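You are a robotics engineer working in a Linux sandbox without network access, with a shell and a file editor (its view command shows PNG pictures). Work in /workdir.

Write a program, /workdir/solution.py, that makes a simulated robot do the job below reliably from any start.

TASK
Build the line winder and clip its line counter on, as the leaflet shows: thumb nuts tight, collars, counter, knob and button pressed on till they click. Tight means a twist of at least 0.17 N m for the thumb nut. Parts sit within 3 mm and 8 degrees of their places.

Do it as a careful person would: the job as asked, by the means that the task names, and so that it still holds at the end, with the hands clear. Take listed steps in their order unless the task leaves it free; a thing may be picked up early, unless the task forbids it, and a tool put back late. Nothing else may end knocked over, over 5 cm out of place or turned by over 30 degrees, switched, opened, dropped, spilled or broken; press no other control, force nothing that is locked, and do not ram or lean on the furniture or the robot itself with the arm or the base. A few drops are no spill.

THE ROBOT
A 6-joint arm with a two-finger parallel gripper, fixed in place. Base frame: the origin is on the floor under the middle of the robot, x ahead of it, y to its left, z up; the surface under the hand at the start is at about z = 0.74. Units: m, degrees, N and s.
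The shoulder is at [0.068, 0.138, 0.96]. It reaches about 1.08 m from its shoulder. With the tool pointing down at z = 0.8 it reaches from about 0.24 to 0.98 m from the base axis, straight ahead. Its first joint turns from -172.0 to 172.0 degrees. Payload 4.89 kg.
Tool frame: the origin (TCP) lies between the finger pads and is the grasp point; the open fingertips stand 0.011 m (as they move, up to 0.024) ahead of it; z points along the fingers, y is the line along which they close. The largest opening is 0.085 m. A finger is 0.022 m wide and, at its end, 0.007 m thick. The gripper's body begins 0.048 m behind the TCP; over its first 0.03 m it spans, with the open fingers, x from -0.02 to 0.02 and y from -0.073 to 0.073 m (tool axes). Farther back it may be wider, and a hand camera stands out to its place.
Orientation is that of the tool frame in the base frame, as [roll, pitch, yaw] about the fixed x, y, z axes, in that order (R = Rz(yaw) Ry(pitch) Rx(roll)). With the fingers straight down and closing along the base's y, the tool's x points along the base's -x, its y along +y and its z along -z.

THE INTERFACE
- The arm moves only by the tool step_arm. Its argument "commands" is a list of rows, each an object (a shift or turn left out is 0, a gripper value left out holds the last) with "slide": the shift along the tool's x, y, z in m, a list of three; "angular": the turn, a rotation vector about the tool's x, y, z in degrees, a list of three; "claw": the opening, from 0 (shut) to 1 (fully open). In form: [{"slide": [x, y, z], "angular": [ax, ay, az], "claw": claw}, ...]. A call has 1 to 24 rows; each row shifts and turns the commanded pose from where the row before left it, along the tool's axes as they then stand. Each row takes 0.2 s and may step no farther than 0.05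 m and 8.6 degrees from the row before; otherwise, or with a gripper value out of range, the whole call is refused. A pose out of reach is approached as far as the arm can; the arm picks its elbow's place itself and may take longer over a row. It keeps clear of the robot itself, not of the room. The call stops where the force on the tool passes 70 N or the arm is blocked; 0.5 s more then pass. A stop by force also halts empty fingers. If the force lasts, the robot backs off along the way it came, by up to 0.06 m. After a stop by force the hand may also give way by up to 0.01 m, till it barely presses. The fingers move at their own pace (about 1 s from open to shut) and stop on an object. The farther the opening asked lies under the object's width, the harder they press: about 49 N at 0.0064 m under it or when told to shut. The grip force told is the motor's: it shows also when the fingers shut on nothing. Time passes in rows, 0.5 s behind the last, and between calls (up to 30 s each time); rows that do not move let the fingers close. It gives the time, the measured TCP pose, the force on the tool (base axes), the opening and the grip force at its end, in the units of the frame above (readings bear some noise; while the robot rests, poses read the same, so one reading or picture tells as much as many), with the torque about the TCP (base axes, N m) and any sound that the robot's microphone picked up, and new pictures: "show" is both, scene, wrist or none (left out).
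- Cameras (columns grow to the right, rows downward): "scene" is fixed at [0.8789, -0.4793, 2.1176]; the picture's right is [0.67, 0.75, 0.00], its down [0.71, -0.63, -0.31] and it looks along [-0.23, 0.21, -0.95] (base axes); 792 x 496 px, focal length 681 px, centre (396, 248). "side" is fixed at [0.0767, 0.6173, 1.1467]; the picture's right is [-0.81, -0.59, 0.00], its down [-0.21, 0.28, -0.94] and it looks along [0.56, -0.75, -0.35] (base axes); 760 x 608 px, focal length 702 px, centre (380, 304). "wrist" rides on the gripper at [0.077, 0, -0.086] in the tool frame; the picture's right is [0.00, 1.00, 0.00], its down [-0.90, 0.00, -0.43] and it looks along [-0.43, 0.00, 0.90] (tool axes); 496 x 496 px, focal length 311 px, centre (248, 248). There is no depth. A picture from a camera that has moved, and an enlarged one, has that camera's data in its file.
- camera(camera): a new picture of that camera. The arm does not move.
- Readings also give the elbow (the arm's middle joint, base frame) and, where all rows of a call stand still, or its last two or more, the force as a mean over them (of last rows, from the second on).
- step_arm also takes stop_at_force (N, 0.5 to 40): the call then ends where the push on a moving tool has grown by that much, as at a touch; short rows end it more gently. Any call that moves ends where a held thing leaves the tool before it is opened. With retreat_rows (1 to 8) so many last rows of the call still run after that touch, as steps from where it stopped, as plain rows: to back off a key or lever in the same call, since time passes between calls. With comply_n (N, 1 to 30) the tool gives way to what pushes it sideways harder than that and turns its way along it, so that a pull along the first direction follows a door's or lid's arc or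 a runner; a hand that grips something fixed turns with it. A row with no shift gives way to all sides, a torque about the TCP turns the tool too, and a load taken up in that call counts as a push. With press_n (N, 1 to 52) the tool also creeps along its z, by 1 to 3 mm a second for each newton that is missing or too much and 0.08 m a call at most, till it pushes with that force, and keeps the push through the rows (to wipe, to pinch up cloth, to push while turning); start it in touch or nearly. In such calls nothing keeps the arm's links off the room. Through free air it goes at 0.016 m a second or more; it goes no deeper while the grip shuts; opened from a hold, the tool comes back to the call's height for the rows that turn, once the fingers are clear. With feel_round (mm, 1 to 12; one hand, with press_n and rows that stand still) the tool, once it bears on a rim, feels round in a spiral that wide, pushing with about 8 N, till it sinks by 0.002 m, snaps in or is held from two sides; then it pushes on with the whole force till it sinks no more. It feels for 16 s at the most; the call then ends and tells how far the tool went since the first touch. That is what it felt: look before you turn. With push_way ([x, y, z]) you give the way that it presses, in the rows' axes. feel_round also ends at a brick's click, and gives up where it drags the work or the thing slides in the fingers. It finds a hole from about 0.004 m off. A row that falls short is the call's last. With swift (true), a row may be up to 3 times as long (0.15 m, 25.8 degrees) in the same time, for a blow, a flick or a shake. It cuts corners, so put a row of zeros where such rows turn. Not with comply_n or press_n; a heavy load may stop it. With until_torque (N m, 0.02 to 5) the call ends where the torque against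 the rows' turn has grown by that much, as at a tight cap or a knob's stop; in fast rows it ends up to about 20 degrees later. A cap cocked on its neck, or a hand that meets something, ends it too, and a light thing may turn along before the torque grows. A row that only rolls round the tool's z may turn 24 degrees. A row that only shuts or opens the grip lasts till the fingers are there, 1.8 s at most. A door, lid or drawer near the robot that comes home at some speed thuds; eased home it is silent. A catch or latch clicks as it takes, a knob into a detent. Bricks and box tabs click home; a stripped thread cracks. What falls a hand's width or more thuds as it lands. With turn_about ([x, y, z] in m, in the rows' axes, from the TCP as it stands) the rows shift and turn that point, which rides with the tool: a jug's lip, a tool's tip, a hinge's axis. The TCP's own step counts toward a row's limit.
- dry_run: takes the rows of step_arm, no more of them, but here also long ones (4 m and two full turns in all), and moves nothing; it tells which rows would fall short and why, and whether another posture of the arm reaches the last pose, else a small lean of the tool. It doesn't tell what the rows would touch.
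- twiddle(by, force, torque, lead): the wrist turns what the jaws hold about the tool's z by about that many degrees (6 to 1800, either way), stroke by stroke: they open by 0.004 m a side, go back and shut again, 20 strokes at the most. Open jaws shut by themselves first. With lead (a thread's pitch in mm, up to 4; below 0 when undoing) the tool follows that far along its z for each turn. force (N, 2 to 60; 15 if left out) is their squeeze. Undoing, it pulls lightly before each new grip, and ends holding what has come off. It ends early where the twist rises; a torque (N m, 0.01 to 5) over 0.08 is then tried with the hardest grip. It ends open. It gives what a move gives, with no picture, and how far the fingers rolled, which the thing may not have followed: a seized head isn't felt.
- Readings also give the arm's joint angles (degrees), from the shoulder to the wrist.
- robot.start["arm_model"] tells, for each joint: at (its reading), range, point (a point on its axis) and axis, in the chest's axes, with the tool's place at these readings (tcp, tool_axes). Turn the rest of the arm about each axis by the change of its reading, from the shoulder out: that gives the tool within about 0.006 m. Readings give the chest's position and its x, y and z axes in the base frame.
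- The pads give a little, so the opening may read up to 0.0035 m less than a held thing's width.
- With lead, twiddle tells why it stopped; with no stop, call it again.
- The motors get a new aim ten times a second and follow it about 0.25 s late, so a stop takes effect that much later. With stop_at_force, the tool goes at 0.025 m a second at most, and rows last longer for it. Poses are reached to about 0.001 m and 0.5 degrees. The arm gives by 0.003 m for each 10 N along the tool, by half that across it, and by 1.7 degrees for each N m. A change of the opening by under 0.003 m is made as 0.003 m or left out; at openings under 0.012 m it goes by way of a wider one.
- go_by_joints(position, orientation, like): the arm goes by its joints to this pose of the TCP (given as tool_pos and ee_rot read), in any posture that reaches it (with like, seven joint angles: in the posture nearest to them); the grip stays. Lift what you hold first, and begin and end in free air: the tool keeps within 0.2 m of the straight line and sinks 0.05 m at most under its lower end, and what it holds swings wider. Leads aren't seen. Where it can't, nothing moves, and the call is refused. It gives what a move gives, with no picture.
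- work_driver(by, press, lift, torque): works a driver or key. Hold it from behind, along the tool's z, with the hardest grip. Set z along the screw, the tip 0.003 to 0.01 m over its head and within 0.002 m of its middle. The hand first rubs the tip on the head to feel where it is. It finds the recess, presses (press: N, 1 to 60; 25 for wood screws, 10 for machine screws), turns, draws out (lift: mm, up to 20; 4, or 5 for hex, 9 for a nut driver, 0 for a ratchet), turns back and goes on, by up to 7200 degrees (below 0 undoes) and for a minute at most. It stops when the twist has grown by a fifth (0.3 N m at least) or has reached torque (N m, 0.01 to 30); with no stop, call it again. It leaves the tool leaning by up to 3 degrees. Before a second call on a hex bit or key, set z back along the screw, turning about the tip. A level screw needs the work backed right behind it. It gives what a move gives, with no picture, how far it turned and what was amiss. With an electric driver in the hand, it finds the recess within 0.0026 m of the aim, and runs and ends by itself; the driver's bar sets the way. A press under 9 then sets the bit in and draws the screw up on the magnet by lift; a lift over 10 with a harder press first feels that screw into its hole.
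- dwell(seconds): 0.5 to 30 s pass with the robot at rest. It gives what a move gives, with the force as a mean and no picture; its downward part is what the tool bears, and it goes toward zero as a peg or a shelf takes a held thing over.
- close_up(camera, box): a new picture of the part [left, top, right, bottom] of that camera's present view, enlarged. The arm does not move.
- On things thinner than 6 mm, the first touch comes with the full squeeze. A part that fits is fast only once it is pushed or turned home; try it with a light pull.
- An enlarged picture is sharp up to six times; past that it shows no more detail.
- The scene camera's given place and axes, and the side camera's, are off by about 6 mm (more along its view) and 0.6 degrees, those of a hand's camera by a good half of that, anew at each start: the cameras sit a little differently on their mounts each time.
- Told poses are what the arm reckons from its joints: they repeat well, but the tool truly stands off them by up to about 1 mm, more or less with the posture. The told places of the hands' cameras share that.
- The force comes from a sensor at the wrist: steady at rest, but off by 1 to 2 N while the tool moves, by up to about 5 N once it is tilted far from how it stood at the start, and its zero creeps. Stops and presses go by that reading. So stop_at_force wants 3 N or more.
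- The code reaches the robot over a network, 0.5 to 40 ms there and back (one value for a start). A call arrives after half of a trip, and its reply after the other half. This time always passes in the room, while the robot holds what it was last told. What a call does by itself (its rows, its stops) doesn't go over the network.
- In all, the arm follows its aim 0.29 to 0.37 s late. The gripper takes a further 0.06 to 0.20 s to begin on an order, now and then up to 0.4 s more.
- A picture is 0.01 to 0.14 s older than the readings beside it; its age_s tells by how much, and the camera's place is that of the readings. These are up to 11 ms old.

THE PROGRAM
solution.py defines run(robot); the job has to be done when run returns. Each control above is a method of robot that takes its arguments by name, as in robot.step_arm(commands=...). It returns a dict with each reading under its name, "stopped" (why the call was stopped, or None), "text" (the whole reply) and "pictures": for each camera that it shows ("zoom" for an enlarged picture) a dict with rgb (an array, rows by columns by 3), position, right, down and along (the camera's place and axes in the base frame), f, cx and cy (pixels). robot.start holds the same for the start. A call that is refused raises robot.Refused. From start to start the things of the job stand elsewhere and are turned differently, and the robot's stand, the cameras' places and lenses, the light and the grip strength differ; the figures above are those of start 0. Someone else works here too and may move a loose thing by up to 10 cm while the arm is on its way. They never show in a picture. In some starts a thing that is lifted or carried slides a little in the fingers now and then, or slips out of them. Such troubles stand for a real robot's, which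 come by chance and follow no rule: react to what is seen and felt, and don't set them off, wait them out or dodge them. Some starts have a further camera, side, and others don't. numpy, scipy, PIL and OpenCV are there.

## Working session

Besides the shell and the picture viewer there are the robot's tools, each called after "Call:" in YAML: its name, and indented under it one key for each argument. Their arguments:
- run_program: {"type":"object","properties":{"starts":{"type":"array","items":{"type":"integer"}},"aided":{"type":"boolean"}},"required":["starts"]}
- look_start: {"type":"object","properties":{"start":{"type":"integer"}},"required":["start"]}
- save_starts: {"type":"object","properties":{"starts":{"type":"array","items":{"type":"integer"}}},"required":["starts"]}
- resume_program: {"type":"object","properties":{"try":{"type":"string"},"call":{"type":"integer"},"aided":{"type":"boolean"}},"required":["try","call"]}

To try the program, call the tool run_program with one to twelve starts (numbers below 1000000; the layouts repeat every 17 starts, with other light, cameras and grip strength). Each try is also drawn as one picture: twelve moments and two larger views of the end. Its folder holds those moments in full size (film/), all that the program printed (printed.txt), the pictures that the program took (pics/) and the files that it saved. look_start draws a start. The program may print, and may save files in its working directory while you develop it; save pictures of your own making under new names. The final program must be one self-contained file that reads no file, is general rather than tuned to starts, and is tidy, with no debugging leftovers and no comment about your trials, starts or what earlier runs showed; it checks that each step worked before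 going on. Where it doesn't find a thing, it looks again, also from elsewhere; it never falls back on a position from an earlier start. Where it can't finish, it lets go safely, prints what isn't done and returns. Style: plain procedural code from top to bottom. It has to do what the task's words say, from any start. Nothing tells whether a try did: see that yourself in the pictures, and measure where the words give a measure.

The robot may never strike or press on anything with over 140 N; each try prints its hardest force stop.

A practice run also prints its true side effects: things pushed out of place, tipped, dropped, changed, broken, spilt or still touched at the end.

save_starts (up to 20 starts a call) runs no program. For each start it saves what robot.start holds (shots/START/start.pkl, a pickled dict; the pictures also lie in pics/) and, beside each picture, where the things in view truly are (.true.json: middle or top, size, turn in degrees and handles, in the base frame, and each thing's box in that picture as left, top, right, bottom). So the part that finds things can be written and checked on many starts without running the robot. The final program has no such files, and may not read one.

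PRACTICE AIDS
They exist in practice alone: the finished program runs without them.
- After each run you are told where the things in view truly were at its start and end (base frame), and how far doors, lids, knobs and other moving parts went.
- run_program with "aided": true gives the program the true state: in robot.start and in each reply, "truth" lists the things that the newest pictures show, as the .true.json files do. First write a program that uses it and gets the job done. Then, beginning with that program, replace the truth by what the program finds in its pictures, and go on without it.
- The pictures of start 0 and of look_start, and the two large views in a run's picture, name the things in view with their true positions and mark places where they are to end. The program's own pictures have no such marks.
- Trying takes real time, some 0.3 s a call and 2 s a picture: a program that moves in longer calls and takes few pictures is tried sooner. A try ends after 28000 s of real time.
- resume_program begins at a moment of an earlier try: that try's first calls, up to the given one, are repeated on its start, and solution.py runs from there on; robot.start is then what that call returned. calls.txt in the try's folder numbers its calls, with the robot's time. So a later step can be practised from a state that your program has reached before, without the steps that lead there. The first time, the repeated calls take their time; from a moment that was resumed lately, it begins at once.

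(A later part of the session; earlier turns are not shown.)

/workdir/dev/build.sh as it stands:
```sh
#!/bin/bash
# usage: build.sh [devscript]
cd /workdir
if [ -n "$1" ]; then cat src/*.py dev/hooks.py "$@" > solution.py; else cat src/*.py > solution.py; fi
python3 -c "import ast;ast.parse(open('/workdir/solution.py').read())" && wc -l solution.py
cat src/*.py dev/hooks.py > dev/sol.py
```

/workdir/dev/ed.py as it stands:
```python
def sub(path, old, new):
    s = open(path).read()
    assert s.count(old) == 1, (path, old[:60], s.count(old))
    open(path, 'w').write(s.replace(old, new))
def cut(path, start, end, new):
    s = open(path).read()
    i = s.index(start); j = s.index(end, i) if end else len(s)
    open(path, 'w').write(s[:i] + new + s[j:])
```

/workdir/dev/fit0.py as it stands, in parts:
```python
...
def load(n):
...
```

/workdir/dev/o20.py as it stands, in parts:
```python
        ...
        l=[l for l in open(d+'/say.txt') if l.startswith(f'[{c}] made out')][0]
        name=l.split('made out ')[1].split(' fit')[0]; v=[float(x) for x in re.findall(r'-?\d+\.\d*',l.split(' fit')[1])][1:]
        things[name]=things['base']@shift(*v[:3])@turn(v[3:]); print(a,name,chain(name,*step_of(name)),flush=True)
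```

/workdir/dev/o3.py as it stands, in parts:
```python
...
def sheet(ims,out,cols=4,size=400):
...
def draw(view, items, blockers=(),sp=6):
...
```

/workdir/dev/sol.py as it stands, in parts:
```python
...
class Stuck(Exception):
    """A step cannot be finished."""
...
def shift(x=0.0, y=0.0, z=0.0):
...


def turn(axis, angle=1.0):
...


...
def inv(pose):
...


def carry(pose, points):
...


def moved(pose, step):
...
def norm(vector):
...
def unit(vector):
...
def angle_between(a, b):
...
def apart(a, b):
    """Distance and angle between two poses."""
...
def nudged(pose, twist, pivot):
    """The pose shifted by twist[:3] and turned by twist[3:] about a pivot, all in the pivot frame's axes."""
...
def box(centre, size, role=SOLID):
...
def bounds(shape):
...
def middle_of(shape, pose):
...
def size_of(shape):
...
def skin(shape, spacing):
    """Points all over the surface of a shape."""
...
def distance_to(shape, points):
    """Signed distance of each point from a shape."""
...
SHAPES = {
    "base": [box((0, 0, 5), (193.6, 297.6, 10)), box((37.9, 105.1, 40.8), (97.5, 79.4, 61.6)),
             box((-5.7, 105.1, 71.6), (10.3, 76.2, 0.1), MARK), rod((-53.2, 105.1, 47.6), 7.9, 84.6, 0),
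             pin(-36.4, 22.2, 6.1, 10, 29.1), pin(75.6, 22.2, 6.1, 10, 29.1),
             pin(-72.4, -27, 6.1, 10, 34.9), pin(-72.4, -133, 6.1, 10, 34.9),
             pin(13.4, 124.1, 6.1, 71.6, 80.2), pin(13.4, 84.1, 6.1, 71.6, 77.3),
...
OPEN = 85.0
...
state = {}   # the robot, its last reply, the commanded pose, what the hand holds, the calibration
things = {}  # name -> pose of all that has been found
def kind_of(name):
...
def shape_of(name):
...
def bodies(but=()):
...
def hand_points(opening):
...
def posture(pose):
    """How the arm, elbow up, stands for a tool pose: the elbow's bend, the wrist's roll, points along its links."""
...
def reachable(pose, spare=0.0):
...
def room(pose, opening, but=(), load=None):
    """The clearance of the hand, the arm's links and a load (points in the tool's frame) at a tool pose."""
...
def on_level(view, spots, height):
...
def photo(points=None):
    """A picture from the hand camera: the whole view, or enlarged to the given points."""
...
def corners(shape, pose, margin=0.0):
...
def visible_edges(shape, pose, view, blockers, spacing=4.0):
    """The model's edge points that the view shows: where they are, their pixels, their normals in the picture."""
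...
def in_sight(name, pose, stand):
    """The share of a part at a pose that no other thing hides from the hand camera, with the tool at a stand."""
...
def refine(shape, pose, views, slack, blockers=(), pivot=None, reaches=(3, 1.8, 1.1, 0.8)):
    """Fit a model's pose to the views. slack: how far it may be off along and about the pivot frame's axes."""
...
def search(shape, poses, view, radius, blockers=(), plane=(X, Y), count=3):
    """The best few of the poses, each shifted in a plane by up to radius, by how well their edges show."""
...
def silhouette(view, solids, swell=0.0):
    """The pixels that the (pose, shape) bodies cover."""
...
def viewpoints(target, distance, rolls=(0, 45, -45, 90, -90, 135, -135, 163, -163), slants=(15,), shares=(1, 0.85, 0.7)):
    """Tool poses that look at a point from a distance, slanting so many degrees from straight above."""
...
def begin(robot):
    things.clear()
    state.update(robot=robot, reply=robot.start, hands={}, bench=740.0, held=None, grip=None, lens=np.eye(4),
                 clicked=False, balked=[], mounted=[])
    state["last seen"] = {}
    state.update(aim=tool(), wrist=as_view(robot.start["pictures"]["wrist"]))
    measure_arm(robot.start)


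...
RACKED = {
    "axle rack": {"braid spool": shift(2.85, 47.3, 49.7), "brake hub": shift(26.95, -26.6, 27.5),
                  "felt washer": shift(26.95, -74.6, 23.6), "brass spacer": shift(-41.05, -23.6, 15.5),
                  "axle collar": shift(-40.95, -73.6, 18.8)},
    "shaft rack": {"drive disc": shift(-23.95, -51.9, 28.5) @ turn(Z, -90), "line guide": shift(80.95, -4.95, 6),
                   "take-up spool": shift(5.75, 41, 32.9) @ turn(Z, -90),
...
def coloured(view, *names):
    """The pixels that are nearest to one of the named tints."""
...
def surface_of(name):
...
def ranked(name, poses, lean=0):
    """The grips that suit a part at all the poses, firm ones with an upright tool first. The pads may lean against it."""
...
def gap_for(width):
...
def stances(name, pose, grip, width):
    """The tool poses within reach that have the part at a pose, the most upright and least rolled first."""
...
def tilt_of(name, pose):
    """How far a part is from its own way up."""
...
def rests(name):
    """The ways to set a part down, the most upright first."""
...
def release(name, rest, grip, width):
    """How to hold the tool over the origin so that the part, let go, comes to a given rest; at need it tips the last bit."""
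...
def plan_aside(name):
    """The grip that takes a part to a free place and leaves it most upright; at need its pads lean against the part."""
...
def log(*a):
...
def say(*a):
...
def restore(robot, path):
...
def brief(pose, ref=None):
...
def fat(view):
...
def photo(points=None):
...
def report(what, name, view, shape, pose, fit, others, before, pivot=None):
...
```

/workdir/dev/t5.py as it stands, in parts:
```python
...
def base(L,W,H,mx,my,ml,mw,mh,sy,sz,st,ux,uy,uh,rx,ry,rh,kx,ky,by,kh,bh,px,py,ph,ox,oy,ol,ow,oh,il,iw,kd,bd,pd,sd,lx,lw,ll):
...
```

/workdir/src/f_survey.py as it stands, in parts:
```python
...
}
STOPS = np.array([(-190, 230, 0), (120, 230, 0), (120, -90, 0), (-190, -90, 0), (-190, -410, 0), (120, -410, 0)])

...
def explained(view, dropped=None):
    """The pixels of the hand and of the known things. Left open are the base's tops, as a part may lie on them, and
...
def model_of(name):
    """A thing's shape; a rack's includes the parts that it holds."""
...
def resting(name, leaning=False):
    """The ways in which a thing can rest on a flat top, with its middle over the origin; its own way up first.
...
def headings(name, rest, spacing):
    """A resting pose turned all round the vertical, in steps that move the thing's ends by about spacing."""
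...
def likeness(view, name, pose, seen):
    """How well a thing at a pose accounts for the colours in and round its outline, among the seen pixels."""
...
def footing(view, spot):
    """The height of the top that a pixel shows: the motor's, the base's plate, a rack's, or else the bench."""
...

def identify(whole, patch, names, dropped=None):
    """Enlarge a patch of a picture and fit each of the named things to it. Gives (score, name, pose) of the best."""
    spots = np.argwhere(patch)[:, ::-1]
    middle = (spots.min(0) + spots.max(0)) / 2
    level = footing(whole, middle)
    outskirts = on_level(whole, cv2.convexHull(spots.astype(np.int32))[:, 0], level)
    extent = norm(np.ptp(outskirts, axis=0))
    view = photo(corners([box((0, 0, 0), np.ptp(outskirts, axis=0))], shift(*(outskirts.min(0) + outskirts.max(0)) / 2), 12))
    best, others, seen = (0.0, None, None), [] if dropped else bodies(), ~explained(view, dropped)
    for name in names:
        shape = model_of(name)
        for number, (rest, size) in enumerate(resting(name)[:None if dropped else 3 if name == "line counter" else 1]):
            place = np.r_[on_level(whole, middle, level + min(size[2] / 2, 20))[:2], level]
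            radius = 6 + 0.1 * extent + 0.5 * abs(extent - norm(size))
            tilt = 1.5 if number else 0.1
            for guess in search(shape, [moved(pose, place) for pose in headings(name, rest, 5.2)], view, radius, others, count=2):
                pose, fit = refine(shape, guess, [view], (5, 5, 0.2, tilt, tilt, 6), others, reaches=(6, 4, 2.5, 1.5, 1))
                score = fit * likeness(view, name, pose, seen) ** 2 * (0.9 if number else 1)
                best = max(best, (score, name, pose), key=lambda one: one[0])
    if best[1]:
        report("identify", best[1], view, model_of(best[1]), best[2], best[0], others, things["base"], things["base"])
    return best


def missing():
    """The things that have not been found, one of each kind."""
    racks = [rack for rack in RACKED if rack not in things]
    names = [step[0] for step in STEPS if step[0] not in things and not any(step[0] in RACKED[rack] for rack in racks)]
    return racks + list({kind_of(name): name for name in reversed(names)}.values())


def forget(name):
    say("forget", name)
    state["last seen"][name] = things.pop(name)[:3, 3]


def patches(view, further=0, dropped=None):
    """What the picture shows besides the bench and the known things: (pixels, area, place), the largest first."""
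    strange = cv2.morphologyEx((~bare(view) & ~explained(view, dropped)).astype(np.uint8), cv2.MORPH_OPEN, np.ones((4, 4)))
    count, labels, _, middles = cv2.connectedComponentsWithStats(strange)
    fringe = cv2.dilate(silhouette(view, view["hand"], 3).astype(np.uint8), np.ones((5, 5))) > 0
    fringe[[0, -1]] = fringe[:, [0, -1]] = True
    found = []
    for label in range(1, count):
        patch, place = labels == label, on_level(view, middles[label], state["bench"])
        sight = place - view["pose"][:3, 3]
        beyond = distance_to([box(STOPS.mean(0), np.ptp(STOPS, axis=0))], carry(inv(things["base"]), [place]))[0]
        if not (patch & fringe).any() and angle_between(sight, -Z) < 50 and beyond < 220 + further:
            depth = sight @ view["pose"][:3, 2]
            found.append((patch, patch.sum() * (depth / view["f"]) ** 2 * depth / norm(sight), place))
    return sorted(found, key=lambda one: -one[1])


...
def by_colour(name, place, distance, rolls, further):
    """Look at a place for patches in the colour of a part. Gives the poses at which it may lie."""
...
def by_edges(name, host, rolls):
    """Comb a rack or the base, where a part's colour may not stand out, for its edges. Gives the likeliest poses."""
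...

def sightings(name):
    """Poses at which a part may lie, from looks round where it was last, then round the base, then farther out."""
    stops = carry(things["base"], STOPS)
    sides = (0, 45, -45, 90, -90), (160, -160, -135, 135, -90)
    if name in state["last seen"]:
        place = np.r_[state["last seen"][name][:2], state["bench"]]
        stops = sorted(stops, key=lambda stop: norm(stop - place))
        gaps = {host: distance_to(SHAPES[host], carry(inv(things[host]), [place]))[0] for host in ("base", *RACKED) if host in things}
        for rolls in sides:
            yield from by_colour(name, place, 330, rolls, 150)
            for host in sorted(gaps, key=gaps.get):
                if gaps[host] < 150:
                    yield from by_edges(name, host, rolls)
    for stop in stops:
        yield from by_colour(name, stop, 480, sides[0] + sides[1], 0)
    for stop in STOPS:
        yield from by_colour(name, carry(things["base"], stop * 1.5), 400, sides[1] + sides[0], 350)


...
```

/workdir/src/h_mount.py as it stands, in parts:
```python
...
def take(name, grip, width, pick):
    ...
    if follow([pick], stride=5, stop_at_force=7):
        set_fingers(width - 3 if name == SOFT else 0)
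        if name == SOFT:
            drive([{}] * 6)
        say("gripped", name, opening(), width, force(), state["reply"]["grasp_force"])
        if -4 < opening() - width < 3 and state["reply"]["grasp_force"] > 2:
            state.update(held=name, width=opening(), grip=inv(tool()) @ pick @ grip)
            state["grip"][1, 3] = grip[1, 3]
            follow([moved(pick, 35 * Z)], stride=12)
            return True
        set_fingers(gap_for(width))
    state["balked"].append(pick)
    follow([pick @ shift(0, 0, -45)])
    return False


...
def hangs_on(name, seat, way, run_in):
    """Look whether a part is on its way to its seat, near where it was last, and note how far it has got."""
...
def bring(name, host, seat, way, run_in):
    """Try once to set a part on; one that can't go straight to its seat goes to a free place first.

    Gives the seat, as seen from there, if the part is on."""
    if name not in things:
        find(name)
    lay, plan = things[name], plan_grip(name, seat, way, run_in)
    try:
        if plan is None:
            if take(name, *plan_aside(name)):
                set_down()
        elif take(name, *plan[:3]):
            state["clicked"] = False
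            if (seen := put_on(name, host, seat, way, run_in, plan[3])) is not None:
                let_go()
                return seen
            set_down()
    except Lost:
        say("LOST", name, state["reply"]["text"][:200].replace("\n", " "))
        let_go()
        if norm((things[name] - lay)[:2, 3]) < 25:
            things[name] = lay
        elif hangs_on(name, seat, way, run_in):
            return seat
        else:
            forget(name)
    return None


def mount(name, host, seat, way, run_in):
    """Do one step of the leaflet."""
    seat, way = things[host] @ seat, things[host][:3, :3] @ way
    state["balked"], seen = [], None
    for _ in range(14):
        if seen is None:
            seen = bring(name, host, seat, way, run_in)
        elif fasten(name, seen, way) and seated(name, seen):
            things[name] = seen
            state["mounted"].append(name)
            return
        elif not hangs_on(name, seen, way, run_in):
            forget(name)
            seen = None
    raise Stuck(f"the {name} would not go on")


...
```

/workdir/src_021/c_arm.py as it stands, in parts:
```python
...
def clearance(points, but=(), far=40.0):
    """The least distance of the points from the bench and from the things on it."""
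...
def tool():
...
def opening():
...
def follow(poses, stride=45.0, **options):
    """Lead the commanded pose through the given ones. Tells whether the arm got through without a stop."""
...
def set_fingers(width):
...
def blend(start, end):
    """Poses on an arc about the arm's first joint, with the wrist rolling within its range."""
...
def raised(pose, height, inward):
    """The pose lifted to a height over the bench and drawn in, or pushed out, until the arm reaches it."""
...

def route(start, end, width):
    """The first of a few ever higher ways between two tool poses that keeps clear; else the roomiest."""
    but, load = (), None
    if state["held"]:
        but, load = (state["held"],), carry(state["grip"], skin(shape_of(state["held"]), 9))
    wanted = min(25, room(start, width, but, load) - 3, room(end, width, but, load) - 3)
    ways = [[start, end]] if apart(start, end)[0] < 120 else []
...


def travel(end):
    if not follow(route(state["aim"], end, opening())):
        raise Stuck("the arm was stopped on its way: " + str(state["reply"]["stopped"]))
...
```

View /workdir/start0/pics/000_scene.png

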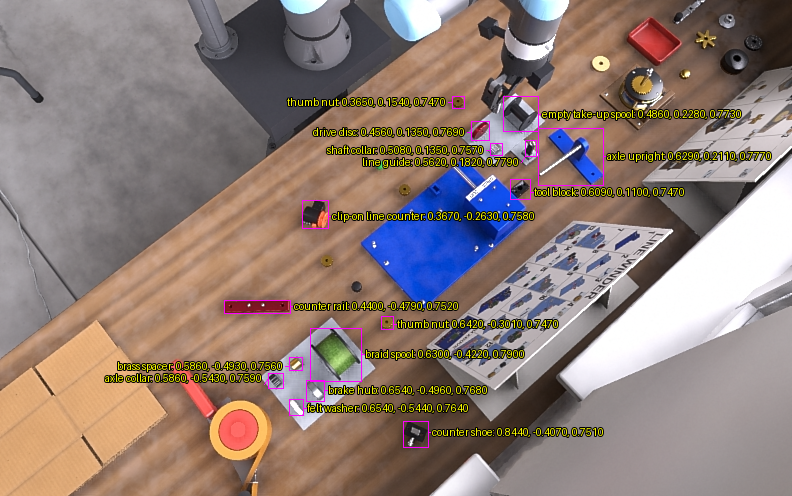

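```bash
cd /workdir/dev && cat o3.py o18.py | head -60; cat > o21.py <<'E'
from lay import *
import glob,re,collections
rows=collections.defaultdict(list)
for s in (68,69,70,72,73,75,76,77,78):
    d=f'/workdir/runs/020_start{s}'
    class Rb: start=pickle.load(open(f'/workdir/shots/{int(s)%17}/start.pkl','rb'))
    cks=sorted(glob.glob(d+'/ck_*')); wood=None
    for l in open(d+'/say.txt'):
        m=re.match(r'\[(\d+)\] locate (.*) fit (\S+)',l)
        if not m or float(m.group(3))<.6: continue
        c,name=int(m.group(1)),m.group(2)
        restore(Rb,[f for f in cks if int(f.split('ck_')[1][:4])<c][-1])
        if name not in things: continue
        v=fat(pickle.load(open(f'{d}/views/{c:04d}.pkl','rb')))
        L=np.log(cv2.GaussianBlur(v['rgb'],(0,0),1.1).mean(2)+6)
        if wood is None:
            f0=sorted(glob.glob(d+'/views/*'))[0]; v0=fat(pickle.load(open(f0,'rb')))
            rim = silhouette(v0, [(things["base"], [box((-30, 0, 0), (280, 380, 1))])])&coloured(v0,'wood')
            wood=np.median(np.log(v0['rgb'].mean(2)+6)[rim]); rows['wood'].append((wood,)*3)
        ins=cv2.erode((silhouette(v,[(things[name],shape_of(name))])&~silhouette(v,v['hand'],2)).astype(np.uint8),np.ones((9,9)))>0
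        if ins.sum()>50: rows[kind_of(name)].append(np.percentile(L[ins],(20,50,80))-wood)
        for rack in RACKED:
            if name in RACKED[rack]:
                top=silhouette(v,[(things[rack],SHAPES[rack][:1])],-2)&~silhouette(v,bodies((rack,))+v['hand'],2)
                if top.sum()>500: rows[rack].append(np.percentile(L[top],(2,20,50))-wood)
        w=coloured(v,'wood')
        if w.sum()>3000: rows['woodpx'].append(np.percentile(L[w],(2,20,50))-wood)
for k,r in rows.items():
    r=np.array(r); print(k,len(r),'min',r.min(0),'med',np.median(r,0),'max',r.max(0))
E
python3 o21.py
```

```text
import sys; sys.path.insert(0,'/workdir/dev')
from sol import *
import glob
def sheet(ims,out,cols=4,size=400):
    ims=list(ims)
    while len(ims)%cols: ims.append(ims[0]*0)
    cv2.imwrite(out,np.vstack([np.hstack([cv2.resize(i,(size,size),interpolation=cv2.INTER_AREA) for i in ims[k:k+cols]]) for k in range(0,len(ims),cols)]))
def draw(view, items, blockers=(),sp=6):
    img = np.ascontiguousarray(np.clip((view['rgb'] / 255) ** 0.75 * 255, 0, 255).astype(np.uint8)[..., ::-1])
    cols = [(0, 255, 255), (255, 0, 255), (0, 255, 0), (255, 255, 0)]
    for i, (shape, pose) in enumerate(items):
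        _, spots, _ = visible_edges(shape, pose, view, list(blockers), sp)
        for u, v in spots: cv2.circle(img, (int(round(u * 16)), int(round(v * 16))), 12, cols[i % 4], -1, cv2.LINE_AA, 4)
    return img
def views_of(d): return [fat(pickle.load(open(f,'rb'))) for f in sorted(glob.glob(d+'/views/*.pkl'))]
if __name__=='__main__':
  for d,b in (('runs/007_start0',shift(571.59,-81.17,740.18)@turn(Z,-.15)),('runs/007_start5',shift(559.76,385.25,739.88)@turn(Z,44.56))):
    views=views_of(d)[1:]
    twist, slack = np.zeros(12), np.array([8, 8, 0.1, 0.01, 0.01, 2, 3, 3, 4, 0.5, 0.5, 0.5])
    for reach in (9,9,6,6, 4, 3, 2, 1.5, 1.2, 1, 1,1):
        base, matches, levers = nudged(b, twist[:6], b), [], []
        for view in views:
            view["pose"] = view["told"] @ shift(*twist[6:9]) @ turn(twist[9:])
            if match := edge_matches(SHAPES["base"], base, view, [], reach):
                matches.append(match)
                levers.append(np.hstack([leverage(match, base), -leverage(match, view["pose"])]))
        step, fit = solve_edges(matches, levers, twist, slack, reach)
        twist += step
        print(reach,twist,round(fit,2))
    for v in views:
        p,f=refine(SHAPES['base'],base,[v],(2,2,2,.3,.3,.3),reaches=(1.5,1,1),pivot=base@shift(0,70,50)); print('   ',brief(p@shift(0,70,50),base@shift(0,70,50)),round(f,2))
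  sheet([draw(v,[(SHAPES['base'],base)]) for v in views[:6]],'m0.png',3,496)
# replay comb / make_out offline on saved views
from lay import *
import time,glob
import sol
run,ck,name=sys.argv[1:4]
class Rb: start=pickle.load(open('/workdir/shots/0/start.pkl','rb'))
restore(Rb,sorted(glob.glob(f'/workdir/runs/{run}/ck_{int(ck):04d}*'))[-1]); things.pop(name,None)
def V(n):
    v=fat(pickle.load(open(f'/workdir/runs/{run}/views/{int(n):04d}.pkl','rb'))); v['heeded']=np.ones(v['rgb'].shape[:2],np.float32); v.pop('colours',0); return v
sol.say=print; sol.look_at=lambda *a,**k: True
os.chdir('/tmp')
for n in sys.argv[5:]:
    sol.photo=lambda p=None: V(n)
    t=time.time(); r=by_edges(name,sys.argv[4],None); print(n,[brief(p,things['base']) for p in r],time.time()-t)
wood 9 min [4.49 4.49 4.49] med [4.6 4.6 4.6] max [4.78 4.78 4.78]
axle upright 8 min [-0.82 -0.56 -0.43] med [-0.45 -0.26 -0.12] max [-0.27 -0.19 -0.07]
woodpx 184 min [-2.31 -1.61 -0.62] med [-0.65 -0.14  0.01] max [-0.12  0.18  0.34]
thumb nut 35 min [-0.59 -0.51 -0.44] med [0.18 0.48 0.6 ] max [0.62 0.85 0.9 ]
brake hub 9 min [-0.49 -0.17  0.25] med [-0.35 -0.12  0.5 ] max [-0.13  0.03  0.64]
axle rack 46 min [-0.88 -0.13  0.16] med [-0.14  0.36  0.51] max [0.24 0.67 0.75]
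felt washer 10 min [-0.01  0.23  0.68] med [0.39 0.5  0.85] max [0.72 0.81 1.  ]
braid spool 9 min [-1.26 -0.96 -0.36] med [-1.08 -0.77 -0.16] max [-0.85 -0.56 -0.03]
brass spacer 9 min [-0.49 -0.03  0.43] med [-0.18  0.29  0.71] max [0.01 0.42 0.93]
axle collar 9 min [-1.05 -0.84 -0.24] med [-0.78 -0.57 -0.09] max [-0.62 -0.36  0.19]
drive disc 9 min [-1.29 -1.11 -0.3 ] med [-1.04 -0.88  0.08] max [-0.8  -0.68  0.29]
shaft rack 27 min [-0.72 -0.07  0.21] med [-0.44  0.12  0.4 ] max [0.07 0.37 0.5 ]
take-up spool 9 min [-1.54 -1.   -0.59] med [-1.4  -0.91 -0.36] max [-1.34 -0.76 -0.22]
shaft collar 9 min [-0.21  0.35  0.75] med [-0.1   0.57  0.89] max [0.2  0.63 1.01]
counter rail 9 min [-0.7  -0.25  0.07] med [-0.48 -0.11  0.32] max [-0.29  0.02  0.48]
counter shoe 9 min [-1.31 -0.79 -0.28] med [-0.97 -0.34 -0.  ] max [-0.33 -0.02  0.28]
line counter 10 min [-1.87 -1.2  -0.54] med [-1.08 -0.7  -0.27] max [-0.62 -0.1   0.27]
tool block 9 min [-1.83 -1.   -0.95] med [-1.38 -0.62 -0.41] max [-1.07 -0.11  0.09]
line guide 9 min [-1.14 -0.79 -0.1 ] med [-0.96 -0.58  0.05] max [-0.87 -0.42  0.11]
speed knob 9 min [-1.41 -0.9  -0.7 ] med [-1.17 -0.51 -0.05] max [-0.5  -0.34  0.17]
jog button 9 min [-0.77 -0.16 -0.07] med [-0.38 -0.02  0.16] max [0.09 0.16 0.47]
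```

```bash
cd /workdir && cat dev/pick.py dev/mo.py; sed -n '/^\[415\]/,/^\[427\]/p' runs/021_start81/say.txt; ls runs/021_start81/views | awk '$1>="0415" && $1<="0430"'; python3 dev/pick.py 3 496 021_start81:420r,421r,424r
```

```text
import sys,glob,cv2,numpy as np,os
cols=int(sys.argv[1]); size=int(sys.argv[2]); ims=[]
for a in sys.argv[3:]:
    run,calls=a.split(':')
    for c in calls.split(','):
        raw=c.endswith('r'); c=int(c.rstrip('r'))
        if raw:
            import pickle; ims.append(((pickle.load(open(f'runs/{run}/views/{c:04d}.pkl','rb'))['rgb'][...,::-1]/255)**.75*255).astype(np.uint8))
        else: ims+=[cv2.imread(f) for f in sorted(glob.glob(f'runs/{run}/ov/{c:04d}_*'))]
ims=[cv2.resize(i,(size,size),interpolation=cv2.INTER_AREA) for i in ims]
while len(ims)%cols: ims.append(ims[0]*0)
cv2.imwrite('/workdir/m0.png',np.vstack([np.hstack(ims[k:k+cols]) for k in range(0,len(ims),cols)]))
import sys,glob,cv2,numpy as np,os
cols=int(sys.argv[1]); size=int(sys.argv[2]); ims=[]
for a in sys.argv[4:]:
    s,c=a.split(':'); f=sorted(glob.glob(f'runs/{sys.argv[3]}_start{s}/ov/{int(c):04d}_*'))[-1]
    im=cv2.resize(cv2.imread(f),(size,size),interpolation=cv2.INTER_AREA); cv2.putText(im,a,(4,size-6),0,0.5,(0,255,255),1); ims.append(im)
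while len(ims)%cols: ims.append(ims[0]*0)
cv2.imwrite('/workdir/m0.png',np.vstack([np.hstack(ims[k:k+cols]) for k in range(0,len(ims),cols)]))
[415] INJECT brake hub [  69.6  -283.74  129.97] [123.96 121.92  10.78]
[415] LOST brake hub time: 950.0 tool_pos: [0.887, 0.1627, 0.8693] ee_rot: [170.9, -1.0, 134.1] force: [0.2, -0.4, -0.4] ft_torque: [0.14, 0.04, 0.01] grip_width: 0.0572 grasp_force: 0.1 joint angles: [-0.1, 51.4, 0.0, 57
[417] forget brake hub
[421] identify brake hub fit 0.61 [ 141.41 -415.51    5.72] [ 83.4  -30.42 -39.88]
[423] comb brake hub fit 0.85 [ 140.37 -413.63   11.12] [ 81.5  -28.13 -41.45]
[427] as sighted brake hub fit 0.39 [  -9.16 -422.86   27.84] [  3.85  -3.83 -89.82]
0420.pkl
0421.pkl
0423.pkl
0425.pkl
0427.pklTraceback (most recent call last):
  File "/workdir/dev/pick.py", line 8, in <module>
    import pickle; ims.append(((pickle.load(open(f'runs/{run}/views/{c:04d}.pkl','rb'))['rgb'][...,::-1]/255)**.75*255).astype(np.uint8))
                                            ~~~~^^^^^^^^^^^^^^^^^^^^^^^^^^^^^^^^^^^^^^
FileNotFoundError: [Errno 2] No such file or directory: 'runs/021_start81/views/0424.pkl'
```

```bash
cd /workdir/dev && cat > /tmp/t.py <<'E'
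import sys; sys.path.insert(0,'/workdir/dev')
from lay import *
import glob
class Rb: start=pickle.load(open('/workdir/shots/13/start.pkl','rb'))
restore(Rb,[f for f in sorted(glob.glob('/workdir/runs/021_start81/ck_*')) if 'hub' in f][-1]); things.pop('brake hub')
m=carry(things['base'],(140,-414,11)); print(m, norm((m-state['arm']['root'])[:2]), brief(things['leaflet'],things['base']))
for sl in (10,25,40):
  for st in viewpoints(m,240,slants=(sl,),shares=(1,1.3)):
    print(sl,np.round(posture(st)[:2]),[(reachable(st@shift(0,s,0),2),round(room(st@shift(0,s,0),OPEN))) for s in (-55,-30,30,55)])
# the nut
class Rb: start=pickle.load(open('/workdir/shots/15/start.pkl','rb'))
restore(Rb,[f for f in sorted(glob.glob('/workdir/runs/021_start83/ck_*')) if 'nut_1' in f][-1]); things.pop('thumb nut 1')
p=carry(things['base'],(50,184,7))
print(sorted((round(distance_to(shape_of(n),carry(inv(q),[p]))[0]),n) for n,q in things.items())[:4])
E
python3 /tmp/t.py; cd ..; python3 dev/mo.py 2 496 021 83:108 81:423
```

```text
[1028.84  120.31  750.29] 976.0809620927505 [148.85  51.66   0.69] [ 0.67 28.57 -3.17]
40 [52.  0.] [(np.True_, 40), (np.True_, 40), (np.True_, 40), (np.True_, 40)]
40 [25. 49.] [(np.True_, 40), (np.True_, 40), (np.False_, 40), (np.False_, 40)]
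40 [ 41. -49.] [(np.True_, 40), (np.True_, 40), (np.True_, 40), (np.True_, 40)]
40 [62. -0.] [(np.True_, 40), (np.True_, 40), (np.True_, 40), (np.True_, 40)]
40 [32. 52.] [(np.True_, 40), (np.True_, 40), (np.True_, 40), (np.False_, 40)]
40 [ 49. -52.] [(np.True_, 40), (np.True_, 40), (np.True_, 40), (np.True_, 40)]
[(35, 'base'), (64, 'jog button'), (75, 'shaft rack'), (91, 'line guide')]
```

View /workdir/m0.png

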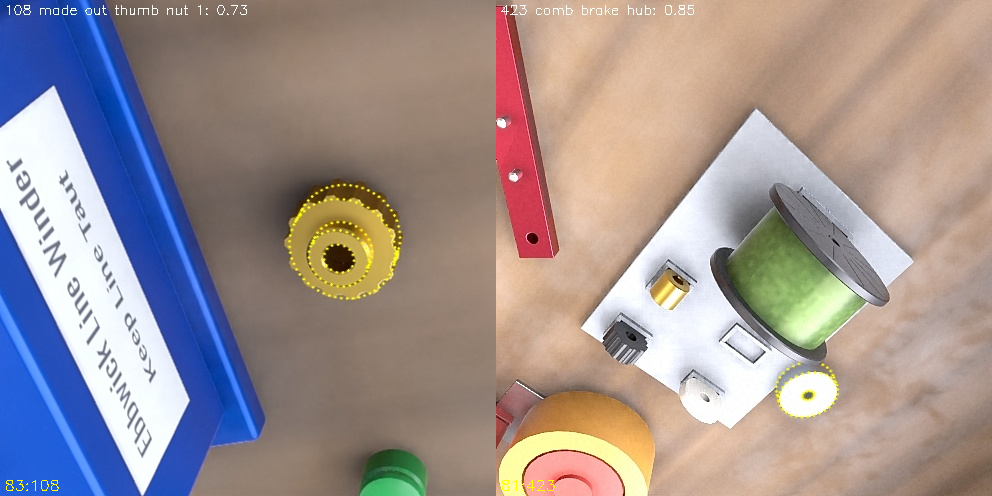

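```bash
cd /workdir/dev && cat > /tmp/t.py <<'E'
import sys; sys.path.insert(0,'/workdir/dev')
from lay import *
import glob
class Rb: start=pickle.load(open('/workdir/shots/15/start.pkl','rb'))
restore(Rb,[f for f in sorted(glob.glob('/workdir/runs/021_start83/ck_*')) if 'nut_1' in f][-1]); n='thumb nut 1'
things[n]=things['base']@shift(50,184,14.5)@turn(X,180)
for k,q in things.items(): print(k,np.round(carry(inv(things['base']),q[:3,3])),end='; ')
print()
ways=ranked(n,[things[n]]); print(len(ways))
c=0
for g,w in ways:
    if release(n,rests(n)[1],g,w) is None: continue
    st=stances(n,things[n],g,w)
    if st:
        best=max(st,key=lambda p: room(p,gap_for(w),(n,)))
        pts=carry(best,hand_points(gap_for(w)))
        print(round(angle_between(best[:3,2],-Z)),len(st),round(room(best,gap_for(w),(n,)),1),sorted((round(distance_to(shape_of(k),carry(inv(q),pts)).min()),k) for k,q in things.items() if k!=n)[:2]); c+=1
    if c>10: break
print([round(tilt_of(n,r)) for r in rests(n)])
print(plan_aside(n)[1])
E
python3 /tmp/t.py
```

```text
base [0. 0. 0.]; leaflet [180.  31.   1.]; drive disc [-116.  214.   29.]; line guide [-11. 261.   6.]; take-up spool [-86. 307.  33.]; shaft collar [-64. 214.  17.]; shaft rack [-92. 266.   0.]; tool block [-196. -103.   -0.]; thumb nut 1 [ 50. 184.  14.]; thumb nut 2 [-221.    6.   -0.]; thumb nut 3 [-141. -106.   -0.]; jog button [121. 177.  -0.]; speed knob [-299.  302.   -0.]; counter rail [ -26. -225.   -0.]; line counter [-318. -231.   14.]; thumb nut 4 [-125. -320.   -0.]; counter shoe [-199. -477.   -0.]; braid spool [  57. -342.   50.]; brake hub [  81. -416.   28.]; felt washer [  81. -464.   24.]; brass spacer [  13. -413.   16.]; axle collar [  14. -463.   19.]; axle rack [  54. -390.    0.]; axle upright [20. 22. 10.];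 
490
45 22 1.7 [(3, 'line guide'), (20, 'base')]
45 20 1.7 [(3, 'line guide'), (20, 'base')]
45 20 1.7 [(3, 'line guide'), (20, 'base')]
45 22 1.7 [(3, 'line guide'), (20, 'base')]
45 22 2.8 [(3, 'line guide'), (22, 'base')]
45 20 2.8 [(3, 'line guide'), (22, 'base')]
45 20 2.8 [(3, 'line guide'), (22, 'base')]
45 22 2.8 [(3, 'line guide'), (22, 'base')]
[0, 90, 180]
23.6
```

```bash
cd /workdir && cp -r src src_022pre && cat > /tmp/e.py <<'E'
import sys; sys.path.insert(0,'/workdir/dev')
from ed import *
A='src/c_arm.py'
cut(A,'def route(start, end, width):','def travel(end):','''def low_way(start, end, has_room):
    """Stops on a way that rises only as far as what lies under it demands."""
    poses, lowest = blend(start, end), min(start[2, 3], end[2, 3])

    def at(pose, height):
        return moved(pose, (height - pose[2, 3]) * Z)

    needs = [next((z for z in np.arange(lowest, lowest + 200, 8) if has_room(at(pose, z))), lowest + 200) for pose in poses[:-1]]
    needs = [start[2, 3], *needs, end[2, 3]]
    return [start, *(at(pose, max(needs[max(n - 1, 0):n + 2])) for n, pose in enumerate([start, *poses])), end]


def route(start, end, width):
    """The first of a few ever higher ways between two tool poses that keeps clear; else the roomiest."""
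    but, load, spare = (), None, 25
    ways = [[start, end]] if apart(start, end)[0] < 120 else []
    if state["held"]:
        but, load, spare = (state["held"],), carry(state["grip"], skin(shape_of(state["held"]), 9)), 15
        ways.append(low_way(start, end, lambda pose: room(pose, width, but, load) > 20))
    wanted = min(spare, room(start, width, but, load) - 3, room(end, width, but, load) - 3)
    ways += [[start, raised(start, height, inward), raised(end, height, inward), end]
             for height, inward in ((90, 0), (130, 0), (170, 0), (230, 0), (230, 90), (320, 0), (320, 150))]
    best = -np.inf, None
    for stops in ways:
        poses = [pose for a, b in zip(stops, stops[1:]) if max(apart(a, b)) > 0.01 for pose in blend(a, b)] or [end]
        least = min(room(pose, width, but, load) if reachable(pose, -3) else -100 for pose in poses)
        if least >= wanted:
            return poses
        best = max(best, (least, poses), key=lambda way: way[0])
    if best[0] < min(3, wanted):
        raise Stuck("no clear way for the hand")
    return best[1]


''')
sub(A,'if not follow(route(state["aim"], end, opening())):','if not follow(route(state["aim"], end, opening()), stride=19 if state["held"] else 45):')
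F='src/f_survey.py'
sub(F,'''                 clicked=False, balked=[], mounted=[])
    state["last seen"] = {}
''','''                 clicked=False, balked=[], mounted=[], trails={}, sighted=[])
''')
cut(F,'def forget(name):','def patches(','''def forget(name, likely=None):
    """A part has to be found again: round where it was last, or at a likely pose."""
    say("forget", name)
    state["trails"][name] = things.pop(name), likely


''')
cut(F,'def identify(','def missing():','''def identify(whole, patch, names, dropped=None):
    """Enlarge a patch of a picture and fit each of the named things to it. Gives (score, name, pose) of the best."""
    spots = np.argwhere(patch)[:, ::-1]
    middle, hull = (spots.min(0) + spots.max(0)) / 2, cv2.convexHull(spots.astype(np.int32))[:, 0]
    levels = {footing(whole, spot) for spot in ([middle, *(hull + middle) / 2] if dropped else [middle])}
    outskirts = on_level(whole, hull, min(levels))
    view = photo(corners([box((0, 0, 0), np.ptp(outskirts, axis=0))], shift(*(outskirts.min(0) + outskirts.max(0)) / 2), 12))
    best, others, seen = (0.0, None, None), [] if dropped else bodies(), ~explained(view, dropped)
    for name, level in itertools.product(names, levels):
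        shape, extent = model_of(name), norm(np.ptp(on_level(whole, hull, level), axis=0))
        for number, (rest, size) in enumerate(resting(name)[:None if dropped else 3 if name == "line counter" else 1]):
            place = np.r_[on_level(whole, middle, level + min(size[2] / 2, 20))[:2], level]
            radius = 6 + 0.1 * extent + 0.5 * abs(extent - norm(size))
            tilt = 1.5 if number else 0.1
            for guess in search(shape, [moved(pose, place) for pose in headings(name, rest, 5.2)], view, radius, others, count=2):
                pose, fit = refine(shape, guess, [view], (5, 5, 0.2, tilt, tilt, 6), others, reaches=(6, 4, 2.5, 1.5, 1))
                score = fit * likeness(view, name, pose, seen) ** 2 * (0.9 if number else 1)
                best = max(best, (score, name, pose), key=lambda one: one[0])
    if best[1]:
        report("identify", best[1], view, model_of(best[1]), best[2], best[0], others, things["base"], things["base"])
    return best


''')
cut(F,'def sightings(name):',None,'''def near_sightings(name):
    """Poses at which a part may lie, from looks round where it was last."""
    if name not in state["trails"]:
        return
    last, likely = state["trails"][name]
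    if likely is not None and norm((last - likely)[:2, 3]) < 60:
        yield likely
    place = np.r_[last[:2, 3], state["bench"]]
    gaps = {host: distance_to(SHAPES[host], carry(inv(things[host]), [place]))[0] for host in ("base", *RACKED) if host in things}
    for rolls in SIDES:
        yield from by_colour(name, place, 330, rolls, 150)
        for host in sorted(gaps, key=gaps.get):
            if gaps[host] < 150:
                yield from by_edges(name, host, rolls)


def wide_sightings(name):
    """Poses at which a part may lie, from looks all round the base."""
    last = state["trails"].get(name, [things["base"]])[0][:3, 3]
    for stop in sorted(carry(things["base"], STOPS), key=lambda stop: norm(stop - last)):
        yield from by_colour(name, stop, 480, SIDES[0] + SIDES[1], 0)


def far_sightings(name):
    """Poses at which a part may lie, from looks from the other side and farther out."""
    for stop in [*STOPS * 1.5, *((-400, y, 0) for y in (-400, -100, 200))]:
        yield from by_colour(name, carry(things["base"], stop), 400, SIDES[1] + SIDES[0], 350)


def two_views(name, pose):
    """Enlarged pictures of a part from two places side by side; none if the hand can't get there."""
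    shape, pairs, views = shape_of(name), [], []
    for slants, side in (((25, 10), 55), ((40,), 55), ((25, 10, 40), 30)):
        stands = viewpoints(middle_of(shape, pose), 180 + size_of(shape), slants=slants, shares=(1, 1.3))
        pairs = pairs or [pair for pair in ([stand @ shift(0, -side, 0), stand @ shift(0, side, 0)] for stand in stands)
                          if all(reachable(stand, 2) and room(stand, OPEN) > 15 for stand in pair)]
    for stand in max(pairs, key=lambda pair: min(0.8, *(in_sight(name, moved(pose, 4 * Z), one) for one in pair)), default=[]):
        travel(stand)
        views.append(photo(corners(shape, pose, 18)))
    return views


def right_way_up(name, pose, views):
    """Of a pose and those turned over that look much like it, the one whose edges show best; and its fit."""
    shape, others, found = shape_of(name), bodies(), []
    pivot = pose @ shift(*np.mean(bounds(shape), axis=0))
    for angle in TURNOVERS.get(kind_of(name), (0,)):
        turned, fit = refine(shape, nudged(pose, (0, 0, 0, 0, angle, 0), pivot), views, (2, 2, 2, 3, 3, 3), others, pivot, (3, 1.5, 1))
        count = sum(len(visible_edges(shape, turned, view, others)[0]) for view in views)
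        found.append(((fit - 0.45) * count, fit, turned))
    say("   ways up", [(round(a), round(b, 2)) for a, b, _ in found])
    return max(found, key=lambda one: one[0])[1:]


def make_out(name, sighted):
    """Look at a part from two sides to see how it lies: as sighted, or higher up or leaning. Gives the fit and the pose."""
    shape, others = shape_of(name), bodies()
    middle, size = middle_of(shape, sighted), size_of(shape)
    if not (views := two_views(name, sighted)):
        return 0.0, None
    pose, fit = refine(shape, sighted, views, (3, 3, 0.7, 0.7, 0.7, 4), others, shift(*middle), (4, 2.5, 1.5, 1))
    found, sight = [(fit + 0.06, pose)], unit(middle - views[0]["pose"][:3, 3])
    report("as sighted", name, views[0], shape, pose, fit, others, things["base"], things["base"])
    if fit < 0.75:
        guesses = [turned for rest, _ in resting(name, True) for turned in headings(name, rest, 10)]
        guesses = [moved(guess, middle - middle_of(shape, guess)) for guess in guesses]
        for guess in [sighted] + search(shape, guesses, views[0], 10 + size / 8, count=12):
            for guess in search(shape, [guess], views[1], 25, plane=(sight, 0 * sight)):
                pose, fit = refine(shape, guess, views, (3, 3, 3, 10, 10, 10), others, shift(*middle_of(shape, guess)),
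                                   (3 + size / 20, 4, 2.5, 1.5, 1))
                found.append((fit, pose))
    for fit, pose in sorted(found, key=lambda one: -one[0]):
        if -4.5 < clearance(carry(pose, surface_of(name))) < 10 and in_sight(name, pose, tool()) > 0.3:
            if kind_of(name) in TURNOVERS and fit > 0.5:
                fit, pose = right_way_up(name, pose, views)
            report("made out", name, views[1], shape, pose, fit, others, things["base"], things["base"])
            return fit, moved(pose, Z * max(0, state["bench"] - carry(pose, surface_of(name))[:, 2].min()))
    return 0.0, None


def find(name):
    """Look for a part near by, then ever farther. A doubtful find has to wait, and so has one that led nowhere before."""
    set_fingers(OPEN)
    best = 0.0, None
    for sightings, enough in ((near_sightings, 0.66), (wide_sightings, 0.55), (far_sightings, 0.7)):
        for sighted in sightings(name):
            fit, pose = make_out(name, sighted)
            if pose is not None:
                fit -= 0.06 * sum(apart(pose, other)[0] < 5 for other in state["sighted"])
                best = max(best, (fit, pose), key=lambda one: one[0])
            if best[0] > 0.72:
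                break
        if best[0] > enough:
            things[name] = best[1]
            state["sighted"].append(best[1])
            return
    raise Stuck(f"the {name} was not found")
''')
sub(F,'''STOPS = np.array(''','''TURNOVERS = {"thumb nut": (0, 180), "counter rail": (0, 90, 180, 270), "tool block": (0, 180), "speed knob": (0, 180),
             "jog button": (0, 180)}  # turns about y that hardly change a part's outline
SIDES = (0, 45, -45, 90, -90), (160, -160, -135, 135, -90)  # rolls of the wrist, for looks from either side
STOPS = np.array(''')
H='src/h_mount.py'
sub(H,'''        if norm((things[name] - lay)[:2, 3]) < 25:
            things[name] = lay
        elif hangs_on(name, seat, way, run_in):
            return seat
        else:
            forget(name)
''','''        if hangs_on(name, seat, way, run_in):
            return seat
        forget(name, lay)
''')
sub(H,'''    state["balked"].append(pick)
    follow([pick @ shift(0, 0, -45)])
''','''    state["balked"].append(pick)
    follow([pick @ shift(0, 0, -45)])
    forget(name, things[name])
''')
sub(H,'''    state["balked"], seen = [], None
''','''    state["balked"], state["sighted"], seen = [], [], None
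''')
sub(H,'follow([moved(pick, 35 * Z)], stride=12)','follow([moved(pick, 28 * Z)], stride=12)')
E
python3 /tmp/e.py && dev/build.sh dev/x8.py
```

```text
Traceback (most recent call last):
  File "/tmp/e.py", line 41, in <module>
    sub(F,'''                 clicked=False, balked=[], mounted=[])
    ~~~^^^^^^^^^^^^^^^^^^^^^^^^^^^^^^^^^^^^^^^^^^^^^^^^^^^^^^^^^^^^
  File "/workdir/dev/ed.py", line 3, in sub
    assert s.count(old) == 1, (path, old[:60], s.count(old))
           ^^^^^^^^^^^^^^^^^
AssertionError: ('src/f_survey.py', '                 clicked=False, balked=[], mounted=[])\n    s', 0)
```

```bash
cd /workdir && cp src_022pre/* src/ && python3 - <<'E'
s=open('/tmp/e.py').read()
s=s.replace("sub(F,'''                 clicked=False","sub('src/e_base.py','''                 clicked=False")
open('/tmp/e.py','w').write(s)
E
python3 /tmp/e.py && dev/build.sh dev/x8.py; grep -n "last seen" src/*.py
```

```text
1981 solution.py
```

```bash
cd /workdir && python3 - <<'E'
import sys; sys.path.insert(0,'/workdir/dev')
from ed import *
F='src/f_survey.py'
sub(F,"the one whose edges show best; and its fit.","the one whose edges show best.")
sub(F,"return max(found, key=lambda one: one[0])[1:]","return max(found, key=lambda one: one[0])[2]")
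sub(F,"fit, pose = right_way_up(name, pose, views)","pose = right_way_up(name, pose, views)")
E
dev/build.sh dev/x8.py; cat > dev/o22.py <<'E'
# right_way_up on the made-out poses of a run
from lay import *
import glob,re,sol
ims=[]; os.chdir('/tmp')
for d in sorted(glob.glob(f'/workdir/runs/{sys.argv[1]}_start*')):
    s=int(d.split('start')[1])
    class Rb: start=pickle.load(open(f'/workdir/shots/{s%17}/start.pkl','rb'))
    cks=sorted(glob.glob(d+'/ck_*')); vs=sorted(glob.glob(d+'/views/*'))
    for l in open(d+'/say.txt'):
        m=re.match(r'\[(\d+)\] made out (.*) fit (\S+) (.*)',l)
        if not m or float(m.group(3))<.68 or kind_of(m.group(2)) not in TURNOVERS or any(k in m.group(2) for k in sys.argv[2:]): continue
        c,name=int(m.group(1)),m.group(2); v=[float(x) for x in re.findall(r'-?\d+\.\d*',m.group(4))]
        restore(Rb,[f for f in cks if int(f.split('ck_')[1][:4])<c][-1]); things.pop(name,0)
        i=vs.index(f'{d}/views/{c:04d}.pkl'); views=[fat(pickle.load(open(f,'rb'))) for f in vs[i-1:i+1]]
        pose=things['base']@shift(*v[:3])@turn(v[3:]); out=[]; sol.say=lambda *a: out.append(a[1])
        p=right_way_up(name,pose,views); print(s,c,name,round(tilt_of(name,pose)),'->',round(tilt_of(name,p)),out[0],flush=True)
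        im=draw(views[1],[(shape_of(name),p)]); cv2.putText(im,f'{s}:{c} {tilt_of(name,p):.0f}',(4,30),0,1,(255,255,255),2); ims.append(im)
sheet(ims,'/workdir/m0.png',7,250)
E
cd dev && python3 o22.py 021 nut
```

```text
1981 solution.py
80 694 counter rail 0 -> 0 [(378, 0.96), (6, 0.46), (-33, 0.4), (-150, 0.25)]
80 716 counter rail 0 -> 0 [(381, 0.96), (17, 0.47), (-38, 0.39), (-143, 0.26)]
80 1059 tool block 65 -> 65 [(238, 0.76), (147, 0.69)]
80 1095 tool block 62 -> 62 [(235, 0.78), (155, 0.73)]
80 1180 jog button 3 -> 3 [(154, 0.85), (116, 0.71)]
81 873 counter rail 90 -> 90 [(276, 0.83), (-40, 0.4), (-115, 0.27), (0, 0.45)]
81 893 tool block 0 -> 0 [(346, 0.99), (280, 0.99)]
81 977 speed knob 1 -> 2 [(225, 0.9), (119, 0.72)]
81 1052 jog button 1 -> 2 [(161, 0.87), (36, 0.54)]
82 1026 counter rail 90 -> 90 [(330, 0.87), (-125, 0.29), (-72, 0.35), (52, 0.53)]
82 1237 tool block 90 -> 90 [(312, 0.94), (251, 0.85)]
82 1337 speed knob 90 -> 90 [(222, 0.91), (74, 0.6)]
82 1348 speed knob 90 -> 90 [(288, 0.95), (93, 0.61)]
83 836 counter rail 1 -> 1 [(338, 0.9), (-145, 0.26), (-2, 0.45), (50, 0.52)]
83 1314 jog button 1 -> 1 [(202, 0.91), (93, 0.64)]
83 1333 jog button 1 -> 1 [(204, 0.92), (74, 0.6)]
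84 306 counter rail 0 -> 0 [(364, 0.94), (-36, 0.4), (324, 0.95), (-51, 0.38)]
84 317 counter rail 0 -> 0 [(375, 0.96), (-7, 0.44), (338, 0.99), (-20, 0.42)]
84 758 tool block 25 -> 26 [(363, 0.98), (297, 0.98)]
84 863 speed knob 89 -> 89 [(222, 0.9), (54, 0.56)]
84 971 jog button 1 -> 1 [(175, 0.91), (67, 0.6)]
85 844 counter rail 90 -> 90 [(277, 0.89), (-107, 0.3), (-74, 0.35), (5, 0.46)]
85 906 tool block 0 -> 0 [(384, 0.99), (315, 0.99)]
85 970 speed knob 91 -> 92 [(191, 0.87), (58, 0.58)]
85 988 speed knob 1 -> 2 [(180, 0.86), (97, 0.71)]
85 1056 jog button 91 -> 90 [(222, 0.9), (68, 0.61)]
```

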